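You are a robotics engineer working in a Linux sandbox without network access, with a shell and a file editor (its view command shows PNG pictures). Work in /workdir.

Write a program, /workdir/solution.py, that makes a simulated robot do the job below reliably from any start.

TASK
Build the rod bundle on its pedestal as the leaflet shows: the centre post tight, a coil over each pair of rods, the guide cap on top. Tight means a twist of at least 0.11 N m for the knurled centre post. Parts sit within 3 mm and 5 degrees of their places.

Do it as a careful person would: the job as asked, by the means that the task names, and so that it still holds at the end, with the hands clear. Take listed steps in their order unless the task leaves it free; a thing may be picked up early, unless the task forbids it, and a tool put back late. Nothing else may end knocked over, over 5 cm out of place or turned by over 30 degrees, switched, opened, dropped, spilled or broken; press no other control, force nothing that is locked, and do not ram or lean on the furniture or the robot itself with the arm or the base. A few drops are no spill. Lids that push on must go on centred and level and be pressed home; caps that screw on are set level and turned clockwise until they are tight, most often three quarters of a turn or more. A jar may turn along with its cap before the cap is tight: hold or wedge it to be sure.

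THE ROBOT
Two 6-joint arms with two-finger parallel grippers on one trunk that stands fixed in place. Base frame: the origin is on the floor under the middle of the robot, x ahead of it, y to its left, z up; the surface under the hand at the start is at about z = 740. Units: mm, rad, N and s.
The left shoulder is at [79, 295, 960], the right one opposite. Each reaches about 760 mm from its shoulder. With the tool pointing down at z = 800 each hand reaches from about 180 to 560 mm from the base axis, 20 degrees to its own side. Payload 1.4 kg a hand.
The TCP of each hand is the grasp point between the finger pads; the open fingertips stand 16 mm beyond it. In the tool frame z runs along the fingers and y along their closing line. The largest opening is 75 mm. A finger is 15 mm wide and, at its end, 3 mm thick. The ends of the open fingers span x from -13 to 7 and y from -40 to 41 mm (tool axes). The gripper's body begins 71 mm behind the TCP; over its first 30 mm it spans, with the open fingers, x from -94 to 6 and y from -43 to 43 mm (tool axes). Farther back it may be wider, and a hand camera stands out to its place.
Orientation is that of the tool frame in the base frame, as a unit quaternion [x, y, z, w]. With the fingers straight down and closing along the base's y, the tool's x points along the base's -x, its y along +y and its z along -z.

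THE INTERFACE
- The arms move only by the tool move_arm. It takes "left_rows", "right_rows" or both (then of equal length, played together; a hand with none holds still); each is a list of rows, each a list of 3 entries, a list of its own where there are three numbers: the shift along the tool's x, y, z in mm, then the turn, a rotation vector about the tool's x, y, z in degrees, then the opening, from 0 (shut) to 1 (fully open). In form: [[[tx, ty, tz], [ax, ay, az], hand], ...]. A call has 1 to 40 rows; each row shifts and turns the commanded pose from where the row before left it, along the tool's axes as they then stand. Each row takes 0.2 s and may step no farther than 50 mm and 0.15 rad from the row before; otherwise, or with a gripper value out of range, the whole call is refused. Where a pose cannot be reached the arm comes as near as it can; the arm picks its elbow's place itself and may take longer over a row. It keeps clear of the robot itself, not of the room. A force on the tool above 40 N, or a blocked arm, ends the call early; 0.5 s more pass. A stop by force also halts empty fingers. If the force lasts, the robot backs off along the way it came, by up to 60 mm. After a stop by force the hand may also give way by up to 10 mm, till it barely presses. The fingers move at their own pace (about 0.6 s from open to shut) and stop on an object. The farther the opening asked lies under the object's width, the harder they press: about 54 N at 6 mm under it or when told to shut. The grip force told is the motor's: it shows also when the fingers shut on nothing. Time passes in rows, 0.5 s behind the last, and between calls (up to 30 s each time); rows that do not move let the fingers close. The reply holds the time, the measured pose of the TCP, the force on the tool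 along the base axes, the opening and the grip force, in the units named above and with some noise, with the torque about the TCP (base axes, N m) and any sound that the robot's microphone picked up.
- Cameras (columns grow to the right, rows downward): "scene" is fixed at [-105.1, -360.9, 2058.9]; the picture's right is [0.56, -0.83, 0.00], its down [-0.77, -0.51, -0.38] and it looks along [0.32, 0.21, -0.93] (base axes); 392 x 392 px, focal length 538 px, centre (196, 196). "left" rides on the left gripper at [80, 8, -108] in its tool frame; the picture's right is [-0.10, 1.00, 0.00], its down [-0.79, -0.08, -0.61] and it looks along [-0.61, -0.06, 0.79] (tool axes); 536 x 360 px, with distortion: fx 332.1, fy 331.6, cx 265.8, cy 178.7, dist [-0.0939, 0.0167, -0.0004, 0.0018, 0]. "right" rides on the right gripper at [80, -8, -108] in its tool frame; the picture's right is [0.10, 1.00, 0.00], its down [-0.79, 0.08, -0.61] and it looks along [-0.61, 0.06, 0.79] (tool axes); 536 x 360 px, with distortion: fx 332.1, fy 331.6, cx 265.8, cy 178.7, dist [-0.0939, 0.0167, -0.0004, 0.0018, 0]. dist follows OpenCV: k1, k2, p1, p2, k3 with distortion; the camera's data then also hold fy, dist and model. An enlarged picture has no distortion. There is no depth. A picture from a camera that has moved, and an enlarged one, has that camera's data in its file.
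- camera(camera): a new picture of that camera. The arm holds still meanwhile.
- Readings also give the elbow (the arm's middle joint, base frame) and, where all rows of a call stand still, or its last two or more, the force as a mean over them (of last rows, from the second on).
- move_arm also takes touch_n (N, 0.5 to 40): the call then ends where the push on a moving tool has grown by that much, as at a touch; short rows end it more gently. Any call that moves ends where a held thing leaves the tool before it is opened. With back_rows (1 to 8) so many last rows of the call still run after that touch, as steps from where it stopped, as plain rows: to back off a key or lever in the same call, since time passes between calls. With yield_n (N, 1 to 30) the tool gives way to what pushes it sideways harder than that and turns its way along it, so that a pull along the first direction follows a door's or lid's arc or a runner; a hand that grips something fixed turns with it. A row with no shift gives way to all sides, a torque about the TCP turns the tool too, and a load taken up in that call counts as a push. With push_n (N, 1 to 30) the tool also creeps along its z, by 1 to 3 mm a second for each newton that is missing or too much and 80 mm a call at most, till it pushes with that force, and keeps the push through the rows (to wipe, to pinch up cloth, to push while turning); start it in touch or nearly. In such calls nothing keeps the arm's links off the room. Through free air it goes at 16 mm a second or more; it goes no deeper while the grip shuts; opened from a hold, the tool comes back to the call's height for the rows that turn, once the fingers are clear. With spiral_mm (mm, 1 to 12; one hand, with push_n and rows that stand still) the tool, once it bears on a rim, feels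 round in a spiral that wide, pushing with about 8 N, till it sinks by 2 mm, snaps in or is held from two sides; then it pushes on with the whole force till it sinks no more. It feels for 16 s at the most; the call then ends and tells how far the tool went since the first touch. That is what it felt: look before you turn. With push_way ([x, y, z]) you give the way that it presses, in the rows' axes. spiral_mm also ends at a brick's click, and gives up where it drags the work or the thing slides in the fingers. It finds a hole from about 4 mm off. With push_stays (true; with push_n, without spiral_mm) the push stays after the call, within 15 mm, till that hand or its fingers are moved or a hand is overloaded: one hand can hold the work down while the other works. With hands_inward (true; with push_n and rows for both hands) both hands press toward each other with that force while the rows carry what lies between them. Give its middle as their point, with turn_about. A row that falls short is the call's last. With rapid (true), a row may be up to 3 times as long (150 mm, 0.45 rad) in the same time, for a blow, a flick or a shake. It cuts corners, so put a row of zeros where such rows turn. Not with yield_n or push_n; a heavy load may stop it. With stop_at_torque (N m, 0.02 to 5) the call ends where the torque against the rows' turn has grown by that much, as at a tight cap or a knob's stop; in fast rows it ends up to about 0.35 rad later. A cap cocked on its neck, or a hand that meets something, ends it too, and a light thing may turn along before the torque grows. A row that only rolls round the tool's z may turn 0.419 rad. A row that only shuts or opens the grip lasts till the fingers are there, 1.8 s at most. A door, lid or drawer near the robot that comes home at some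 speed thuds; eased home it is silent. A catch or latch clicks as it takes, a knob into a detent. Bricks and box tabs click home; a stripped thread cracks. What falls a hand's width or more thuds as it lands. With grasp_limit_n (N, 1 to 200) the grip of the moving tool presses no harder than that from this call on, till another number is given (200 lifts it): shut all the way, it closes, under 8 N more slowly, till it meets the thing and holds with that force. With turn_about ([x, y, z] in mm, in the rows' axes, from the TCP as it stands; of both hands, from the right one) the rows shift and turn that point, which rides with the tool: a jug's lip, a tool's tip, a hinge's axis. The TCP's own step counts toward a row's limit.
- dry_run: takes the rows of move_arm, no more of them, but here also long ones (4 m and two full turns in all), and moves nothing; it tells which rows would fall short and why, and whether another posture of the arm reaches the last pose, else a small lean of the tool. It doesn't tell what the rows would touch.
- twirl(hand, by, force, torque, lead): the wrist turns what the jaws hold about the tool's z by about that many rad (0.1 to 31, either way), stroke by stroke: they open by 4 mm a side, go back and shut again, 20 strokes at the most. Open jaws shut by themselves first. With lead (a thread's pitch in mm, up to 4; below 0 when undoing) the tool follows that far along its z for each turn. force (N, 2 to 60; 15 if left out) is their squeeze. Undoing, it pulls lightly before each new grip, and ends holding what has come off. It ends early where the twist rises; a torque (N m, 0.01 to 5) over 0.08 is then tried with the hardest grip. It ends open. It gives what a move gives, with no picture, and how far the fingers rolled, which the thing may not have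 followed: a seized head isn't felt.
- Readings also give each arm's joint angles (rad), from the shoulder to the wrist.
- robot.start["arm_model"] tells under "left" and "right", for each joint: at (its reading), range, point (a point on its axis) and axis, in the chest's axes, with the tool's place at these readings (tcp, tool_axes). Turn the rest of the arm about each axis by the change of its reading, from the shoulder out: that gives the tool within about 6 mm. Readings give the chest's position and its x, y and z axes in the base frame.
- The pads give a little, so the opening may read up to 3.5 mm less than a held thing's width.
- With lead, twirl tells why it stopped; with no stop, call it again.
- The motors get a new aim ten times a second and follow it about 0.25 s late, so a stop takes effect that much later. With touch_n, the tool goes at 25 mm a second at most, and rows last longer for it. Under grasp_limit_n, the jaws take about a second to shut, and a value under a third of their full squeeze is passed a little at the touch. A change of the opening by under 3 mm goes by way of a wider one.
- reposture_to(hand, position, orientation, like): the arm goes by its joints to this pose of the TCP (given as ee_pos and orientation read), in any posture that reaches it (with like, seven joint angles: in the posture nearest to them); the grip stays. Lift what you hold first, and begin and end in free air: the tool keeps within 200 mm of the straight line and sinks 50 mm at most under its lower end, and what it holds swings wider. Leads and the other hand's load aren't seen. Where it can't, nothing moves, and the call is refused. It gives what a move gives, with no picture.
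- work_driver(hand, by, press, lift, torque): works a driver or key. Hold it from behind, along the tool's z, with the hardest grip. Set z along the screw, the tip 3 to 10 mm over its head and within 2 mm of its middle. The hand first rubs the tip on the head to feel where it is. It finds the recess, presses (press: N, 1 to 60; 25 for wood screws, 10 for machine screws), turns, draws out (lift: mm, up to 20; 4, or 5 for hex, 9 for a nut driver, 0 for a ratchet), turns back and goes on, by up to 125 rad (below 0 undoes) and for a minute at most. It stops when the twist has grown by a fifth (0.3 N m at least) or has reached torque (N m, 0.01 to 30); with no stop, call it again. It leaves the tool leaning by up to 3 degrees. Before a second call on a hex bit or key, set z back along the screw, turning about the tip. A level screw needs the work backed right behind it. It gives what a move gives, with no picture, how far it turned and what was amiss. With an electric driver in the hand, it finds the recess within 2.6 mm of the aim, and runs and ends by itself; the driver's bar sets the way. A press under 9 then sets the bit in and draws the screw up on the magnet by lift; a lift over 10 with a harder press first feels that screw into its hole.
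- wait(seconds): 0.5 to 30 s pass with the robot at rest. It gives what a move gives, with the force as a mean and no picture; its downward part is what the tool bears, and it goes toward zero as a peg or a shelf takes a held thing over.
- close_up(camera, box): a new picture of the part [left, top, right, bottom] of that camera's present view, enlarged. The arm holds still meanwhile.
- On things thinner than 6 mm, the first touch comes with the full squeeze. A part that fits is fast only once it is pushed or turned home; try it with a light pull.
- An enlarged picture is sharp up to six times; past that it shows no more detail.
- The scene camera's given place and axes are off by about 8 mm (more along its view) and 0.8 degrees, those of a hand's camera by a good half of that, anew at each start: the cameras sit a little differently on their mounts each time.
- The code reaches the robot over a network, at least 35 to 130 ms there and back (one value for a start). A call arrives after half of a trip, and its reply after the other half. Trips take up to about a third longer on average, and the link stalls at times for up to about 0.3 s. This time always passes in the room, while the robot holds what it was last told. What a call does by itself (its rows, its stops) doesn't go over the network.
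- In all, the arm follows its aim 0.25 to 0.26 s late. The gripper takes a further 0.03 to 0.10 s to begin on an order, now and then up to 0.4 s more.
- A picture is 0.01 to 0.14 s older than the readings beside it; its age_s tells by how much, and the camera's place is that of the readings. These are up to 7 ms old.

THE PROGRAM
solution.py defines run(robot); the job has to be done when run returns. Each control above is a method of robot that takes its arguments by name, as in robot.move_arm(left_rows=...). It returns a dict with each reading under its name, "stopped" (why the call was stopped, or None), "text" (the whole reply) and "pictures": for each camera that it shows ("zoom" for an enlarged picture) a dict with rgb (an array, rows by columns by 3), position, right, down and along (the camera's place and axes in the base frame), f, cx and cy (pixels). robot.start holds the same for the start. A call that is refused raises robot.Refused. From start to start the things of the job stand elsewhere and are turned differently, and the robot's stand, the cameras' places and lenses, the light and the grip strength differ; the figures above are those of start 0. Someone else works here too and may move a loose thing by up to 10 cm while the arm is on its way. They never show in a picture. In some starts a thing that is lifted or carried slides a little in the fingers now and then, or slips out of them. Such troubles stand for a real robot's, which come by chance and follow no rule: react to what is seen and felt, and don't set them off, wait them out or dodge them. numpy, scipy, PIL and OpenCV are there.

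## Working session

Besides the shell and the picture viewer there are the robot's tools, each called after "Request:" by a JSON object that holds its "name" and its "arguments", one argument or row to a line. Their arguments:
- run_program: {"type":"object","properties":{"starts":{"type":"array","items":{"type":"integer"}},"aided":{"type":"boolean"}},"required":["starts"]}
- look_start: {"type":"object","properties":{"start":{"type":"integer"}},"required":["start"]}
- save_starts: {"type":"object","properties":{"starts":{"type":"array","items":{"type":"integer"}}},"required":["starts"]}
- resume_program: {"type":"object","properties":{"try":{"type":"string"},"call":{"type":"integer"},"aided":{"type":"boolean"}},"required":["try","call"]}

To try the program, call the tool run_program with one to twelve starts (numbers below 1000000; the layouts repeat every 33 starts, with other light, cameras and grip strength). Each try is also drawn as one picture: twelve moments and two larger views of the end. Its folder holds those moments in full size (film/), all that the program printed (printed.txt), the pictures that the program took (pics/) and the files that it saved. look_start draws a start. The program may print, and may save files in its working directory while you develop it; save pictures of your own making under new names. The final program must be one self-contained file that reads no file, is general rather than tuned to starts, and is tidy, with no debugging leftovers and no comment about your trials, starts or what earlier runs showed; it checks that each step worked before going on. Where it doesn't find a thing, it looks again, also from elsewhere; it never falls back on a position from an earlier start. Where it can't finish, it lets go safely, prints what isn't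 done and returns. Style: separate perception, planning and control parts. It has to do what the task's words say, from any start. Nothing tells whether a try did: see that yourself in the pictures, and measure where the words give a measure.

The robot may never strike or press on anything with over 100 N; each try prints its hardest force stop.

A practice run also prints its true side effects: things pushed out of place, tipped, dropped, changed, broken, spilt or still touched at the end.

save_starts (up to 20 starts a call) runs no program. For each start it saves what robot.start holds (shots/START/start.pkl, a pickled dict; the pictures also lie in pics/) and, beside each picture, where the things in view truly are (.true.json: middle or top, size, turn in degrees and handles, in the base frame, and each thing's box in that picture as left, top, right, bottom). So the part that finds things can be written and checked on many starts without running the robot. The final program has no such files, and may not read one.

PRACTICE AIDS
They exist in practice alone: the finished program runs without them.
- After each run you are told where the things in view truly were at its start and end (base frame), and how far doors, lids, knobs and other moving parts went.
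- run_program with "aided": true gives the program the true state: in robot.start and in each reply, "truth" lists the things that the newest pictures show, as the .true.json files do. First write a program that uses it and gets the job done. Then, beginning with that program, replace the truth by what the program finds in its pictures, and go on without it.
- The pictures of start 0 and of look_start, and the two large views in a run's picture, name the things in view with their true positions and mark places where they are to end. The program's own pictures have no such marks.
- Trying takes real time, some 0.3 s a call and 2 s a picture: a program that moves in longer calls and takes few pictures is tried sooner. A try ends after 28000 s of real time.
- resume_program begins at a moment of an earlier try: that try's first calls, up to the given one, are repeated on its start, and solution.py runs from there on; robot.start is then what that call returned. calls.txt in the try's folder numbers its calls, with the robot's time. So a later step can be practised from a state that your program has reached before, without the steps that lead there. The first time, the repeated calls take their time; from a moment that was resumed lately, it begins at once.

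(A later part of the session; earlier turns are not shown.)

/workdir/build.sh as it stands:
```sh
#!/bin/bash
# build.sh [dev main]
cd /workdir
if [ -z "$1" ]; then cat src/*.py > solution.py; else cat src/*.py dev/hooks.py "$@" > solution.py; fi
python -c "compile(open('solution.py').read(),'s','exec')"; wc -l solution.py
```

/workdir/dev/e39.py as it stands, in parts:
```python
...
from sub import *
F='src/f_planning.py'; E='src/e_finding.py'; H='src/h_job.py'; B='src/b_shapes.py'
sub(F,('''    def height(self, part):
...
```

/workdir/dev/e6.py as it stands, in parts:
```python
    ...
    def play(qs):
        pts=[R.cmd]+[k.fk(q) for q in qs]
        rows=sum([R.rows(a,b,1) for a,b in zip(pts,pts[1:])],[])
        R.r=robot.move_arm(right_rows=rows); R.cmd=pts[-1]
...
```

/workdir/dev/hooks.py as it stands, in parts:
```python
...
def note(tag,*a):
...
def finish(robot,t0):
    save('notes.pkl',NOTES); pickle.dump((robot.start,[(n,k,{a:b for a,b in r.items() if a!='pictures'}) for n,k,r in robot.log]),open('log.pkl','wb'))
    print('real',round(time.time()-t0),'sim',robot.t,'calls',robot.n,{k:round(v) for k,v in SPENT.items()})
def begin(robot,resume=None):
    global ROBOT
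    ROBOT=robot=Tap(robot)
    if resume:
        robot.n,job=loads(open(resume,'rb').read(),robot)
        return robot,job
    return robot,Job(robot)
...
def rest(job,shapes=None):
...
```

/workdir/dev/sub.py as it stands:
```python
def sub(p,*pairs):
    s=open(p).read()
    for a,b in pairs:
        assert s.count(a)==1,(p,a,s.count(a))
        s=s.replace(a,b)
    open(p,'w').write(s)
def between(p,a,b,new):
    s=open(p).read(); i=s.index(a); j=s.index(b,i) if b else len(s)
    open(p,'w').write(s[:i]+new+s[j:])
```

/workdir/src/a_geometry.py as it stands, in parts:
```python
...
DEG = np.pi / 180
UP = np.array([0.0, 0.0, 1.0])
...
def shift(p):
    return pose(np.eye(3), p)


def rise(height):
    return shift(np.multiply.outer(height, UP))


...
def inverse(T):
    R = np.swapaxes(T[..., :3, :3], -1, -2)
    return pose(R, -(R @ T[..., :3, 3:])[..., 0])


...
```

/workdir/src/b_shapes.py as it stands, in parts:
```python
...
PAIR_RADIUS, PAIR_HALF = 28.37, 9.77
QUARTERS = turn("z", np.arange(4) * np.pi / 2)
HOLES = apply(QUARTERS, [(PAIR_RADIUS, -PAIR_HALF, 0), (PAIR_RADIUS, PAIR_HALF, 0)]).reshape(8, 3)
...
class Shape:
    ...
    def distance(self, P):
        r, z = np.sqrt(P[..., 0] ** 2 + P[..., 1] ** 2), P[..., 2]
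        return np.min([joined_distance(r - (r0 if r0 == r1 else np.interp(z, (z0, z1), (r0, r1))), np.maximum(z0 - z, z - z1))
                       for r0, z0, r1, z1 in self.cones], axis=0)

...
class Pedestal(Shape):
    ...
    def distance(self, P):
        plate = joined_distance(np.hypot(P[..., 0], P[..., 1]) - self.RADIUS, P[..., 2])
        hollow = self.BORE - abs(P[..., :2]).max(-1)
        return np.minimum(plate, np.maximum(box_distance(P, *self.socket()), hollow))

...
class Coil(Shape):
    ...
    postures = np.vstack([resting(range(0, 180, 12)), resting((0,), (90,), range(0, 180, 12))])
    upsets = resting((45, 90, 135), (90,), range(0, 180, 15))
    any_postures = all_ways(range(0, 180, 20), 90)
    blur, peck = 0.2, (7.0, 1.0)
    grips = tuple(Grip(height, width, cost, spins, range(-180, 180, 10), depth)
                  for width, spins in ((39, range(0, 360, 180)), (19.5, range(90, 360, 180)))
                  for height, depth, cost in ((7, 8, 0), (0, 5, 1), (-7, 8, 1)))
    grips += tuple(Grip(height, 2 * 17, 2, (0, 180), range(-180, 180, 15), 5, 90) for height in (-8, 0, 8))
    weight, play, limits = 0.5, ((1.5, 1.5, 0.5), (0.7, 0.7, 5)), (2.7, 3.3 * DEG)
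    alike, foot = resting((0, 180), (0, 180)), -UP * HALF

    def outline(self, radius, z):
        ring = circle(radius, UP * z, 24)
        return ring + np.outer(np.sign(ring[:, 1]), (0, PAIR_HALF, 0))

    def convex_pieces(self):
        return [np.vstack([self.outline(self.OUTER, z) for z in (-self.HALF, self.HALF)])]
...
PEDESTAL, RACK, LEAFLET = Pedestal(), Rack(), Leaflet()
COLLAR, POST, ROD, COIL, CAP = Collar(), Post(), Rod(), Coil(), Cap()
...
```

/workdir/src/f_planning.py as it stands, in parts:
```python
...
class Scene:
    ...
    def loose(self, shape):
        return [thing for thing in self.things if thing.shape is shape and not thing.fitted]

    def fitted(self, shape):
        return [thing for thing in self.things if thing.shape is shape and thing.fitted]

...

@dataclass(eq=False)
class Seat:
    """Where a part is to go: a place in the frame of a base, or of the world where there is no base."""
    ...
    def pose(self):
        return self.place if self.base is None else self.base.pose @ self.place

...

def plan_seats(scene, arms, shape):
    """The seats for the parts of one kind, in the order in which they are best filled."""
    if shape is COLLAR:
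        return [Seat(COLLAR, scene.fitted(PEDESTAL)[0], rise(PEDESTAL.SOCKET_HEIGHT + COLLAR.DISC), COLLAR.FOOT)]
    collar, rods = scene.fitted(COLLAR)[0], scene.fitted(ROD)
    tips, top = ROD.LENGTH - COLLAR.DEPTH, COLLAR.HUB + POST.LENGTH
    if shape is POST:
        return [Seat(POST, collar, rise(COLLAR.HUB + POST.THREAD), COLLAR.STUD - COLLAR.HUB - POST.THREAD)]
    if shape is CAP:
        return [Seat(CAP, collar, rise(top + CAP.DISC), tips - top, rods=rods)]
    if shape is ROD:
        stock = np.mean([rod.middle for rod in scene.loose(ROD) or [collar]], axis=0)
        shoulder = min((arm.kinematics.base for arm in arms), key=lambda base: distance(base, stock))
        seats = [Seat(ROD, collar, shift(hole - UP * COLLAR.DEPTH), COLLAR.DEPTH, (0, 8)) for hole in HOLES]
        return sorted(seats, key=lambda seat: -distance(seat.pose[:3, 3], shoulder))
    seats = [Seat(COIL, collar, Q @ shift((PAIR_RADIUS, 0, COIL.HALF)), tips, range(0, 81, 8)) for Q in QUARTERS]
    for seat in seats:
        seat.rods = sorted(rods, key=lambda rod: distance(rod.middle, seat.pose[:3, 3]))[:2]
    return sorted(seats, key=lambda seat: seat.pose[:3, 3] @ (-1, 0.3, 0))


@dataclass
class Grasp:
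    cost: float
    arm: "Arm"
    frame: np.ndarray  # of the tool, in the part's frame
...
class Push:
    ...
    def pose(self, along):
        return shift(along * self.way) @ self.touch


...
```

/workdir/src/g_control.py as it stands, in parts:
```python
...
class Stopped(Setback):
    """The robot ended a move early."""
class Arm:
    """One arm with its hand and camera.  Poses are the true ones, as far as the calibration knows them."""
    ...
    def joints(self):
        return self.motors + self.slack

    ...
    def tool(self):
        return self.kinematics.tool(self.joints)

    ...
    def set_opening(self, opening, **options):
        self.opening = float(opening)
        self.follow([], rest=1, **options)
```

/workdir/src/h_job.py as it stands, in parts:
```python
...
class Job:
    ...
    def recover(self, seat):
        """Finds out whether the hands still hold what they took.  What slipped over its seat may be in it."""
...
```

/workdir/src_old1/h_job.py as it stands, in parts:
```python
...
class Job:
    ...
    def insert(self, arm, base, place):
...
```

```bash
cd /workdir; cat > dev/e40.py <<'EOF'
import sys; sys.path.insert(0,'dev')
from sub import *
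F='src/f_planning.py'; B='src/b_shapes.py'
between(F,'def plan_seats','@dataclass\nclass Grasp','''def plan_seats(scene, arms, shape):
    """The seats for the parts of one kind, in the order in which they are best filled."""
    pedestal, socket = scene.fitted(PEDESTAL)[0], rise(PEDESTAL.SOCKET_HEIGHT + COLLAR.DISC)
    if shape is COLLAR:
        return [Seat(COLLAR, pedestal, socket, COLLAR.FOOT)]
    collar, rods = scene.fitted(COLLAR)[0], scene.fitted(ROD)
    if shape is POST:
        return [Seat(POST, collar, rise(COLLAR.HUB + POST.THREAD), COLLAR.STUD - COLLAR.HUB - POST.THREAD)]
    if shape is ROD:
        stock = np.mean([rod.middle for rod in scene.loose(ROD) or [collar]], axis=0)
        shoulder = min((arm.kinematics.base for arm in arms), key=lambda base: distance(base, stock))
        seats = [Seat(ROD, collar, shift(hole - UP * COLLAR.DEPTH), COLLAR.DEPTH, (0, 8)) for hole in HOLES]
        return sorted(seats, key=lambda seat: -distance(seat.pose[:3, 3], shoulder))
    # The collar has some play in its socket, so the loose parts go by the middle of that play.
    square = inverse(collar.pose) @ pedestal.pose @ socket
    tips, top = ROD.LENGTH - COLLAR.DEPTH, COLLAR.HUB + POST.LENGTH
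    if shape is CAP:
        return [Seat(CAP, collar, square @ rise(top + CAP.DISC), tips - top, rods=rods)]
    seats = [Seat(COIL, collar, square @ Q @ shift((PAIR_RADIUS, 0, COIL.HALF)), tips, range(0, 81, 8)) for Q in QUARTERS]
    for seat in seats:
        seat.rods = sorted(rods, key=lambda rod: distance(rod.middle, seat.pose[:3, 3]))[:2]
    return sorted(seats, key=lambda seat: seat.pose[:3, 3] @ (-1, 0.3, 0))


''')
sub(B,('(2.7, 3.3 * DEG)','(2.35, 2.9 * DEG)'))
EOF
python dev/e40.py
cat >> dev/hooks.py <<'EOF'
def inject(drops):
    """drops: {(shape name, number of the carry): share of the way}"""
    travel,take,count,todo=Arm.travel,Job.take,{},[]
    def taking(job,grasp,part):
        take(job,grasp,part); k=count[part.shape.name]=count.get(part.shape.name,0)+1
        todo[:]=[drops[part.shape.name,k]] if (part.shape.name,k) in drops else []
    def dropping(arm,scene,goal,opening=None):
        if todo and arm.held is not None:
            f=todo.pop()
            T=arm.kinematics.tool(arm.joints+(goal-arm.joints)*f); top=max(T[2,3],arm.tool[2,3],arm.kinematics.tool(goal)[2,3]+(25 if 0.4<f<1 else 0))
            if f>0: travel(arm,scene,arm.kinematics.joints(rise(top-T[2,3])@T))
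            arm.set_opening(arm.width+8); arm.set_opening(0); note('DROPPED',f,arm.load)
            raise Stopped('dropped on purpose')
        travel(arm,scene,goal,opening)
    Arm.travel,Job.take=dropping,taking
EOF
cat > dev/m6.py <<'EOF'
def run(robot):
    t0=time.time(); robot,job=begin(robot,'/workdir/runs/030_start71/job_74.pkl')
    inject({('rod',2):0.5,('rod',6):0.85,('coil',2):0.6})
    Job.INSIDE=3.5; recover=Job.recover
    def rec(job,seat): Job.INSIDE=5.0; recover(job,seat)
    Job.recover=rec
    try:
        rest(job)
    except Exception: traceback.print_exc(file=sys.stdout)
    finish(robot,t0)
EOF
./build.sh dev/m6.py
```

```text
2842 solution.py
```

Request:
{"name": "resume_program", "arguments": {
  "try": "030_start71",
  "call": 74,
  "aided": true
}}

```text
start 71: the program ran to its end; ended at 1154 s after 529 calls; force stops 0; side effects: none; picture: runs/031_start71/film.png
truly, at the start (base frame, mm): rod collar middle [382.0, -282.0, 780.0], turned -118.0 degrees; blue-tipped rod middle [467.0, 169.0, 810.0], turned -79.0 degrees; blue-tipped rod middle [474.0, 131.0, 810.0], turned -79.0 degrees; blue-tipped rod middle [482.0, 94.0, 810.0], turned -79.0 degrees; blue-tipped rod middle [489.0, 57.0, 810.0], turned -79.0 degrees; blue-tipped rod middle [510.0, 177.0, 810.0], turned -79.0 degrees; blue-tipped rod middle [517.0, 140.0, 810.0], turned -79.0 degrees; blue-tipped rod middle [525.0, 103.0, 810.0], turned -79.0 degrees; blue-tipped rod middle [532.0, 66.0, 810.0], turned -79.0 degrees; tied copper coil middle [406.0, 272.0, 757.0], turned 107.0 degrees; tied copper coil middle [344.0, -158.0, 757.0], turned 74.0 degrees; tied copper coil middle [599.0, 407.0, 757.0], turned 61.0 degrees; tied copper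 coil middle [299.0, -1.0, 757.0], turned -163.0 degrees; guide cap middle [576.0, -474.0, 757.0], turned -93.0 degrees; knurled centre post middle [529.0, -269.0, 780.0], turned -103.0 degrees; rod board middle [472.0, 112.0, 753.0], turned -79.0 degrees
truly, at the end (base frame, mm): rod collar middle [480.0, -110.0, 805.0], turned -90.0 degrees; blue-tipped rod middle [508.0, -100.0, 846.0], turned 177.0 degrees; blue-tipped rod middle [490.0, -138.0, 846.0], turned -106.0 degrees; blue-tipped rod middle [488.0, -44.0, 744.0], turned -102.0 degrees; blue-tipped rod middle [508.0, -120.0, 846.0], turned -16.0 degrees; blue-tipped rod middle [470.0, -138.0, 846.0], turned -6.0 degrees; blue-tipped rod middle [470.0, -82.0, 846.0], turned 59.0 degrees; blue-tipped rod middle [489.0, -82.0, 846.0], turned -53.0 degrees; blue-tipped rod middle [451.0, -120.0, 846.0], turned -95.0 degrees; tied copper coil middle [406.0, 272.0, 757.0], turned 107.0 degrees; tied copper coil middle [344.0, -158.0, 757.0], turned 74.0 degrees; tied copper coil middle [599.0, 407.0, 757.0], turned 61.0 degrees; tied copper coil middle [299.0, -1.0, 757.0], turned -163.0 degrees; guide cap middle [576.0, -474.0, 757.0], turned -93.0 degrees; knurled centre post middle [480.0, -110.0, 858.0], turned -73.0 degrees; rod board middle [487.0, 94.0, 753.0], turned -80.0 degrees
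05.1] tilt 0.3 sc 0.88/122 [ 0.7  0.4 -0.1 -0.6 -0.1  0.2]
[446 810s] confirm: rod [470.3 -83.6 845.5] tilt 1.7 sc 0.83/77 [ 0.2  0.1 -0.4  1.2  0.6 -0. ] 0.22 True 0.00
[449 816s] see: pedestal [ 479.3 -111.1  755.5] tilt 0.2 sc 1.00/92 [ 0.6 -0.4 -0.5  0.2  0.1 -0.1]
[449 816s] see: collar [ 478.4 -110.5  805.4] tilt 0.5 sc 0.88/167 [-0.5  0.2  0.2 -0.8 -0.2  0.3]
[449 816s] confirm: rod [468.9 -82.3 845.1] tilt 0.8 sc 0.87/77 [-0.1 -0.  -0.9 -0.2 -0.5 -0. ] 0.22 True 0.88
checkpoint 449
[451 820s] search: 
[454 826s] search: 
[456 832s] search: 
[459 838s] search: 
[464 850s] stray1: rod [486.4 -28.5 748.8] tilt 89.8 sc 0.27/13
[464 850s] stray2: rod [486.4 -28.5 748.8] tilt 89.8 sc 0.27/13
Setback: the rod isn't where it was
[467 861s] search: 
[469 863s] search: 
[471 865s] search: 
[474 874s] search: 
[476 878s] search: 
[478 884s] search: 
[481 894s] search: 
[484 900s] search: 
[486 903s] search: 
Setback: no rod is to be seen
[489 908s] search: 
[491 912s] search: 
[494 920s] search: 
[496 923s] search: 
[499 928s] search: 
[502 935s] search: 
[504 937s] search: 
[507 945s] search: 
[509 948s] search: 
Setback: no rod is to be seen
[512 954s] search: 
[514 960s] search: 
[517 967s] search: 
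[519 970s] search: 
[522 976s] search: 
[524 979s] search: 
[527 985s] search: 
[529 988s] search: 
[532 994s] search: 
Setback: no rod is to be seen
[535 1000s] search: 
[538 1008s] search: 
[541 1015s] search: 
[544 1023s] search: 
[546 1027s] search: 
[548 1030s] search: 
[551 1035s] search: 
[553 1039s] search: 
[555 1044s] search: 
Setback: no rod is to be seen
[558 1054s] search: 
[560 1059s] search: 
[563 1064s] search: 
[566 1071s] search: 
[568 1076s] search: 
[570 1083s] search: 
[573 1089s] search: 
[575 1092s] search: 
[577 1095s] search: 
Setback: no rod is to be seen
[580 1100s] search: 
[583 1108s] search: 
[586 1115s] search: 
[589 1121s] search: 
[592 1127s] search: 
[594 1134s] search: 
[597 1142s] search: 
[600 1148s] search: 
[603 1154s] search: 
Setback: no rod is to be seen
Traceback (most recent call last):
  File "solution.py", line 2840, in run
    rest(job)
    ~~~~^^^^^
  File "solution.py", line 2814, in rest
    job.persist(job.screw_on if shape is POST else job.fit,seat); checkpoint(job)
    ~~~~~~~~~~~^^^^^^^^^^^^^^^^^^^^^^^^^^^^^^^^^^^^^^^^^^^^^^^^^
  File "solution.py", line 2695, in persist
    raise Unfinished(reason)
<run_path>.Unfinished: no rod is to be seen
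real 1289 sim 1153.5 calls 603 {'move_arm': 979, 'close_up': 145}
```

```bash
cd /workdir; grep -v " see: \| tip: \|stock\| held: \|checkpoint\|sink\|turn:" runs/031_start71/printed.txt | awk -F'[][ ]' '$2<=470 || /Setback/' | cut -c1-140 | grep -v "confirm: rod.*True [01].[0-9][0-9]$" | head -190
```

```text
[76 108s] inspect: post [ 527.8 -267.9  778. ] tilt 0.4 sc 0.93/101
[76 108s] grasp: right cost 2.5 w 22/46 pitch 10 h 17 post [ 527.8 -267.9  778. ] tilt 0.4 sc 0.93/95
[78 112s] above: post [ 529.  -269.2  778.2] tilt 0.2 sc 0.90/97 [ 1.1 -1.2  0.1  0.3  0.1  0. ]
[83 117s] closed: 1.54 21.00 [-2.1  0.2  0.5 -0.2 -0.5 -0. ]
[85 119s] place: post [ 478.3 -110.8  831. ] 0 1.51
[88 126s] peck: [ 0.  -1.8 -1.5] [0.2 0.4 2.9]
[89 126s] miss: [ 2.1 -2.5 -0. ] 0.04 False False
[90 128s] peck: [-0.3 -0.5 -6.2] [2.1 0.7 0.8]
[94 133s] confirm: post [ 478.3 -111.   862.7] tilt 0.7 sc 0.94/101 [ 0.3  0.  -0.2  0.4 -0.  -0. ] 0.54 True 0.85
[94 133s] stroke: right 32
   [132] move_arm {'rapid': True, 'stop_at_torque': 0.08} STOP: stopped in row 14 (right hand): the torque grew by the amount asked; the com
[144 243s] tighten: [   0.    12.    20.  1203.2 1375.1 1604.3]
[148 247s] confirm: post [ 478.  -110.7  857. ] tilt 1.0 sc 0.89/97 [ 0.2 -0.2 -1.  -0.6 -0.5 -0. ] 0.54 True 0.80
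[150 251s] confirm: collar [ 478.9 -110.7  805.2] tilt 0.6 sc 0.94/175 [ 0.1  0.1 -0.3  0.5 -0.2 -0.9] 0.23 True 0.47
[152 260s] rack: rack [500.3 116.2 758.7] tilt 0.2 sc 1.00/56
[152 260s] grasp: right cost 7.8 w 7/23 pitch 30 h 64 rod [489.8  56.  811.5] tilt 0.0 sc 0.00/0
[154 265s] above: rod [486.3  56.9 810.7] tilt 1.9 sc 0.90/72 [-1.6  1.4 -0.8  0.4 -1.9  0. ]
[159 271s] closed: 1.91 6.50 [-0.2  0.8  2.6  0.2 -0.3  0.1]
[161 273s] place: rod [ 507.1 -120.8  785.8] 8 4.04
[164 281s] peck: [-0.5  1.5  0.1] [6.  1.3 7. ]
[165 281s] foot: [-1.3  4.4  0. ] [-1.4  3.8  1. ]
[165 281s] miss: [-1.3  4.4  0. ] -0.21 True False
[166 284s] peck: [ -0.1  -1.1 -10.6] [-0.9  0.2  1. ]
[167 284s] foot: [-0.4 -1.8  0. ] [  0.3   1.  -12.3]
[172 288s] grasp: right cost 9.1 w 7/31 pitch 40 h 64 rod [482.4  93.3 811.7] tilt 0.0 sc 0.00/0
[175 297s] above: rod [481.   91.9 810. ] tilt 1.2 sc 0.92/67 [-1.2 -0.2 -1.7  1.2 -0.2  0. ]
[180 302s] closed: 2.88 6.30 [ 2.4  0.8  2.6 -0.3  0.   0.1]
[182 304s] place: rod [ 488.2 -139.   785.5] 8 5.65
[185 311s] DROPPED: 0.50 rod [503.8 -24.  919.7] tilt 1.4 sc 0.00/0
Setback: dropped on purpose
[189 321s] search: 
[191 322s] search: 
[193 324s] search: 
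[194 330s] grasp: right cost 9.7 w 7/31 pitch 40 h 64 rod [475.1 130.6 811.8] tilt 0.0 sc 0.00/0
[196 337s] above: rod [474.  128.6 810.3] tilt 1.6 sc 0.92/82 [-0.8 -0.4 -1.5  1.6 -0.3  0. ]
[200 342s] closed: 1.18 6.40 [ 0.5  1.8  1.7 -0.2 -0.3  0.1]
[202 344s] place: rod [ 488.2 -139.   785.5] 8 6.44
[205 353s] peck: [1.5 2.9 0.1] [-4.2 -1.   6.5]
[206 353s] foot: [2.9 5.7 0. ] [2.2 5.  1.3]
[206 353s] miss: [2.9 5.7 0. ] -0.65 True False
[207 355s] peck: [-0.5 -0.7 -8.1] [-2.3  0.9  1.5]
[208 355s] foot: [-1.2 -1.3  0. ] [ 0.8  0.8 -9.7]
[217 369s] search: 
[220 377s] search: 
[222 383s] search: 
[223 391s] grasp: left cost 10.9 w 7/31 pitch 50 h 64 rod [467.7 167.9 812. ] tilt 0.0 sc 0.00/0
[225 394s] above: rod [465.2 167.  809.2] tilt 0.7 sc 0.90/60 [-1.8 -0.6 -2.8  0.2 -0.6  0. ]
[230 401s] closed: 3.16 0.20 [-1.8  0.9  0.5 -0.1 -0.2  0.2]
Setback: the fingers missed the rod
[231 402s] grasp: left cost 10.9 w 7/31 pitch 50 h 64 rod [510.9 176.4 811.9] tilt 0.0 sc 0.00/0
[233 408s] above: rod [517.8 173.4 811.6] tilt 0.5 sc 0.49/42 [ 7.1 -2.4 -0.3  0.5 -0.2 -0. ]
Setback: the rod isn't seen where it was
[235 417s] rack: rack [513.7  99.2 757.1] tilt 0.0 sc 0.88/79
[235 417s] grasp: left cost 10.6 w 7/31 pitch 50 h 64 rod [481.7 151.3 810. ] tilt 0.0 sc 0.00/0
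[237 424s] above: rod [481.7 151.7 808.2] tilt 0.3 sc 0.86/71 [-0.2  0.6 -1.8  0.2  0.1  0. ]
[240 427s] closed: 1.45 6.60 [ 1.3  0.4  0.4  0.1 -0.2  0. ]
[242 430s] place: rod [ 507.5 -101.2  785.9] 8 7.52
[245 439s] peck: [ -1.1   2.  -10.5] [ 1.7 -0.7  2.2]
[246 439s] foot: [-0.7  1.9  0. ] [ -0.2  -1.3 -10. ]
[254 450s] search: 
[256 454s] search: 
[261 471s] stray1: rod [427.8 -12.1 784.4] tilt 44.2 sc 0.42/26
[261 471s] stray2: rod [427.8 -12.1 784.4] tilt 44.2 sc 0.42/26
Setback: the rod isn't where it was
[264 483s] search: 
[266 485s] search: 
[268 487s] search: 
[268 487s] grasp: left cost 11.4 w 7/31 pitch 50 h 64 rod [525.  159.2 810. ] tilt 0.0 sc 0.00/0
[270 494s] above: rod [524.4 161.8 808.2] tilt 1.9 sc 0.95/79 [ 0.1  0.8 -1.8 -1.7 -0.7 -0. ]
[273 497s] closed: 1.62 6.60 [ 0.3 -0.7 -0.4 -0.2  0.4 -0.2]
[275 500s] place: rod [ 468.7 -138.7  785.5] 0 8.30
[278 510s] peck: [-0.1 -3.  -1.4] [ 1.8 -5.4  6.3]
[279 510s] foot: [-1.3 -1.7  0. ] [ 0.1 -1.8  0.1]
[280 511s] more: [ -0.8  -1.5 -14.6] [ 0.8 -0.8  0.9]
[289 523s] search: 
[292 531s] search: 
[295 539s] search: 
[300 557s] stray1: rod [472.8 -20.  776.2] tilt 120.1 sc 0.21/17
[300 557s] stray2: rod [472.8 -20.  776.2] tilt 120.1 sc 0.21/17
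Setback: the rod isn't where it was
[303 568s] search: 
[305 570s] search: 
[307 572s] search: 
[307 572s] grasp: left cost 8.0 w 7/31 pitch 40 h 64 rod [531.9 121.8 810. ] tilt 0.0 sc 0.00/0
[309 578s] above: rod [532.1 122.6 810.6] tilt 0.5 sc 0.78/71 [ 0.6  0.4  0.6 -0.4 -0.4 -0. ]
[312 582s] closed: 1.21 6.60 [ 0.4 -0.8  0.2  0.2 -0.2  0.2]
[314 584s] place: rod [489.3 -82.3 786. ] 8 5.33
[317 592s] DROPPED: 0.85 rod [503.7 -48.2 919.7] tilt 2.2 sc 0.00/0
Setback: dropped on purpose
[320 597s] search: 
[322 599s] search: 
[325 607s] search: 
[326 612s] grasp: left cost 8.5 w 7/31 pitch 30 h 82 rod [538.7  84.5 810.1] tilt 0.0 sc 0.00/0
[328 615s] above: rod [538.8  86.7 808.8] tilt 1.4 sc 0.83/64 [ 0.6  0.8 -1.2 -1.3 -0.5  0. ]
[333 620s] closed: 1.85 6.30 [ 1.5 -0.9  2.5  0.3 -0.  -0.1]
[335 623s] place: rod [489.3 -82.3 786. ] 8 6.57
[338 631s] peck: [ 1.3 -3.4 -2.1] [ 3.2 -3.7  5.1]
[339 631s] foot: [ 5.5 -8.6  0. ] [ 2.8 -5.5 -0.6]
[339 631s] miss: [ 5.5 -8.6  0. ] -0.34 True False
[340 634s] peck: [-3.1  3.9 -3.4] [ 3.3 -4.3  1.9]
[341 634s] foot: [-0.8  1.8  0. ] [-2.2  3.4 -2.9]
[342 634s] more: [ -2.2   3.5 -12.3] [ 3.2 -2.3  1.9]
[351 643s] search: 
[354 651s] search: 
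[356 653s] search: 
[357 658s] grasp: left cost 7.2 w 7/31 pitch 30 h 82 rod [545.6  47.1 810.1] tilt 0.0 sc 0.00/0
[359 661s] above: rod [545.1  49.5 808.8] tilt 1.3 sc 0.90/72 [ 0.7  1.8 -1.3 -0.6 -1.1  0. ]
[364 666s] closed: 2.84 6.30 [ 0.5 -2.2  1.3  0.4  0.1  0.2]
[366 668s] place: rod [ 450.4 -119.7  785.5] 0 5.55
[369 677s] peck: [ 0.5 -2.1 -1.8] [ 4.9 -4.   3.3]
[370 677s] foot: [ 4.4 -5.7  0. ] [-0.4  0.2 -1.1]
[370 677s] miss: [ 4.4 -5.7  0. ] 0.52 True False
[371 679s] peck: [-4.8  5.8 -8.1] [-2.4  2.3 -0.7]
[372 679s] foot: [-0.8  1.6  0. ] [-4.   5.6 -7.1]
[380 690s] search: 
[383 698s] search: 
[385 703s] search: 
[390 713s] stray1: rod [594.7 -56.7 746.5] tilt 93.4 sc 0.89/71
[390 713s] stray2: rod [594.7 -56.7 746.5] tilt 93.4 sc 0.89/71
[390 713s] grasp: left cost 104.9 w 7/31 pitch 130 h 8 rod [594.7 -56.7 746.5] tilt 93.4 sc 0.89/82
[392 718s] above: rod [596.  -58.1 745.2] tilt 93.3 sc 0.84/79 [ 1.3  3.2  1.8  2.3 -0.1  0. ]
[397 723s] closed: 1.43 6.40 [ 3.9  0.4  5.8  0.2 -0.2 -0.1]
[405 748s] search: 
[407 750s] search: 
[409 753s] search: 
[411 755s] search: 
[413 758s] search: 
[415 761s] search: 
[417 763s] search: 
[420 767s] search: 
[422 770s] search: 
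[427 777s] stray1: rod [363.4 340.4 743.9] tilt 92.6 sc 0.88/92
[427 777s] stray2: rod [363.4 340.4 743.9] tilt 92.6 sc 0.88/92
[427 777s] grasp: left cost 14.1 w 7/31 pitch 64 h 44 rod [363.4 340.4 743.9] tilt 92.6 sc 0.88/64
[429 784s] above: rod [362.8 340.3 739.3] tilt 91.5 sc 0.79/92 [ 5.6 -1.1 -0.2 -1.5 -1.1  0. ]
[435 790s] closed: 1.96 6.70 [ 1.2 -2.7  0.1  0.8  0.6 -0.1]
[437 793s] place: rod [469.7 -81.9 786. ] 0 9.60
[440 805s] peck: [-1.3  0.2 -9.2] [ 3.  -2.3  2.3]
[441 805s] foot: [-1.2  0.9  0. ] [-1.3  1.  -8.1]
[451 820s] search: 
[454 826s] search: 
[456 832s] search: 
[459 838s] search: 
[464 850s] stray1: rod [486.4 -28.5 748.8] tilt 89.8 sc 0.27/13
[464 850s] stray2: rod [486.4 -28.5 748.8] tilt 89.8 sc 0.27/13
Setback: the rod isn't where it was
[467 861s] search: 
[469 863s] search: 
Setback: no rod is to be seen
Setback: no rod is to be seen
Setback: no rod is to be seen
Setback: no rod is to be seen
Setback: no rod is to be seen
Setback: no rod is to be seen
Traceback (most recent call last):
  File "solution.py", line 2840, in run
    rest(job)
    ~~~~^^^^^
  File "solution.py", line 2814, in rest
  File "solution.py", line 2695, in persist
    raise Unfinished(reason)
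```

```bash
cd /workdir; ls; wc -l src/*.py; cat build.sh; ls runs | tail -20
```

```text
build.sh
dev
mont.py
pics
runs
shots
solution.py
src
src_old1
src_old2
src_old3
src_old4
src_old5
src_old6
src_old7
start0
tab.py
v
   105 src/a_geometry.py
   424 src/b_shapes.py
   128 src/c_robot.py
   169 src/d_vision.py
   432 src/e_finding.py
   648 src/f_planning.py
   192 src/g_control.py
   644 src/h_job.py
  2742 total
#!/bin/bash
# build.sh [dev main]
cd /workdir
if [ -z "$1" ]; then cat src/*.py > solution.py; else cat src/*.py dev/hooks.py "$@" > solution.py; fi
python -c "compile(open('solution.py').read(),'s','exec')"; wc -l solution.py
016_start29
017_start29
018_start29
019_start29
020_start29
021_start29
022_start29
023_start29
024_start29
025_start0
026_start18
026_start25
027_start51
027_start58
028_start38
029_start66
030_start71
030_start84
030_start91
031_start71
```

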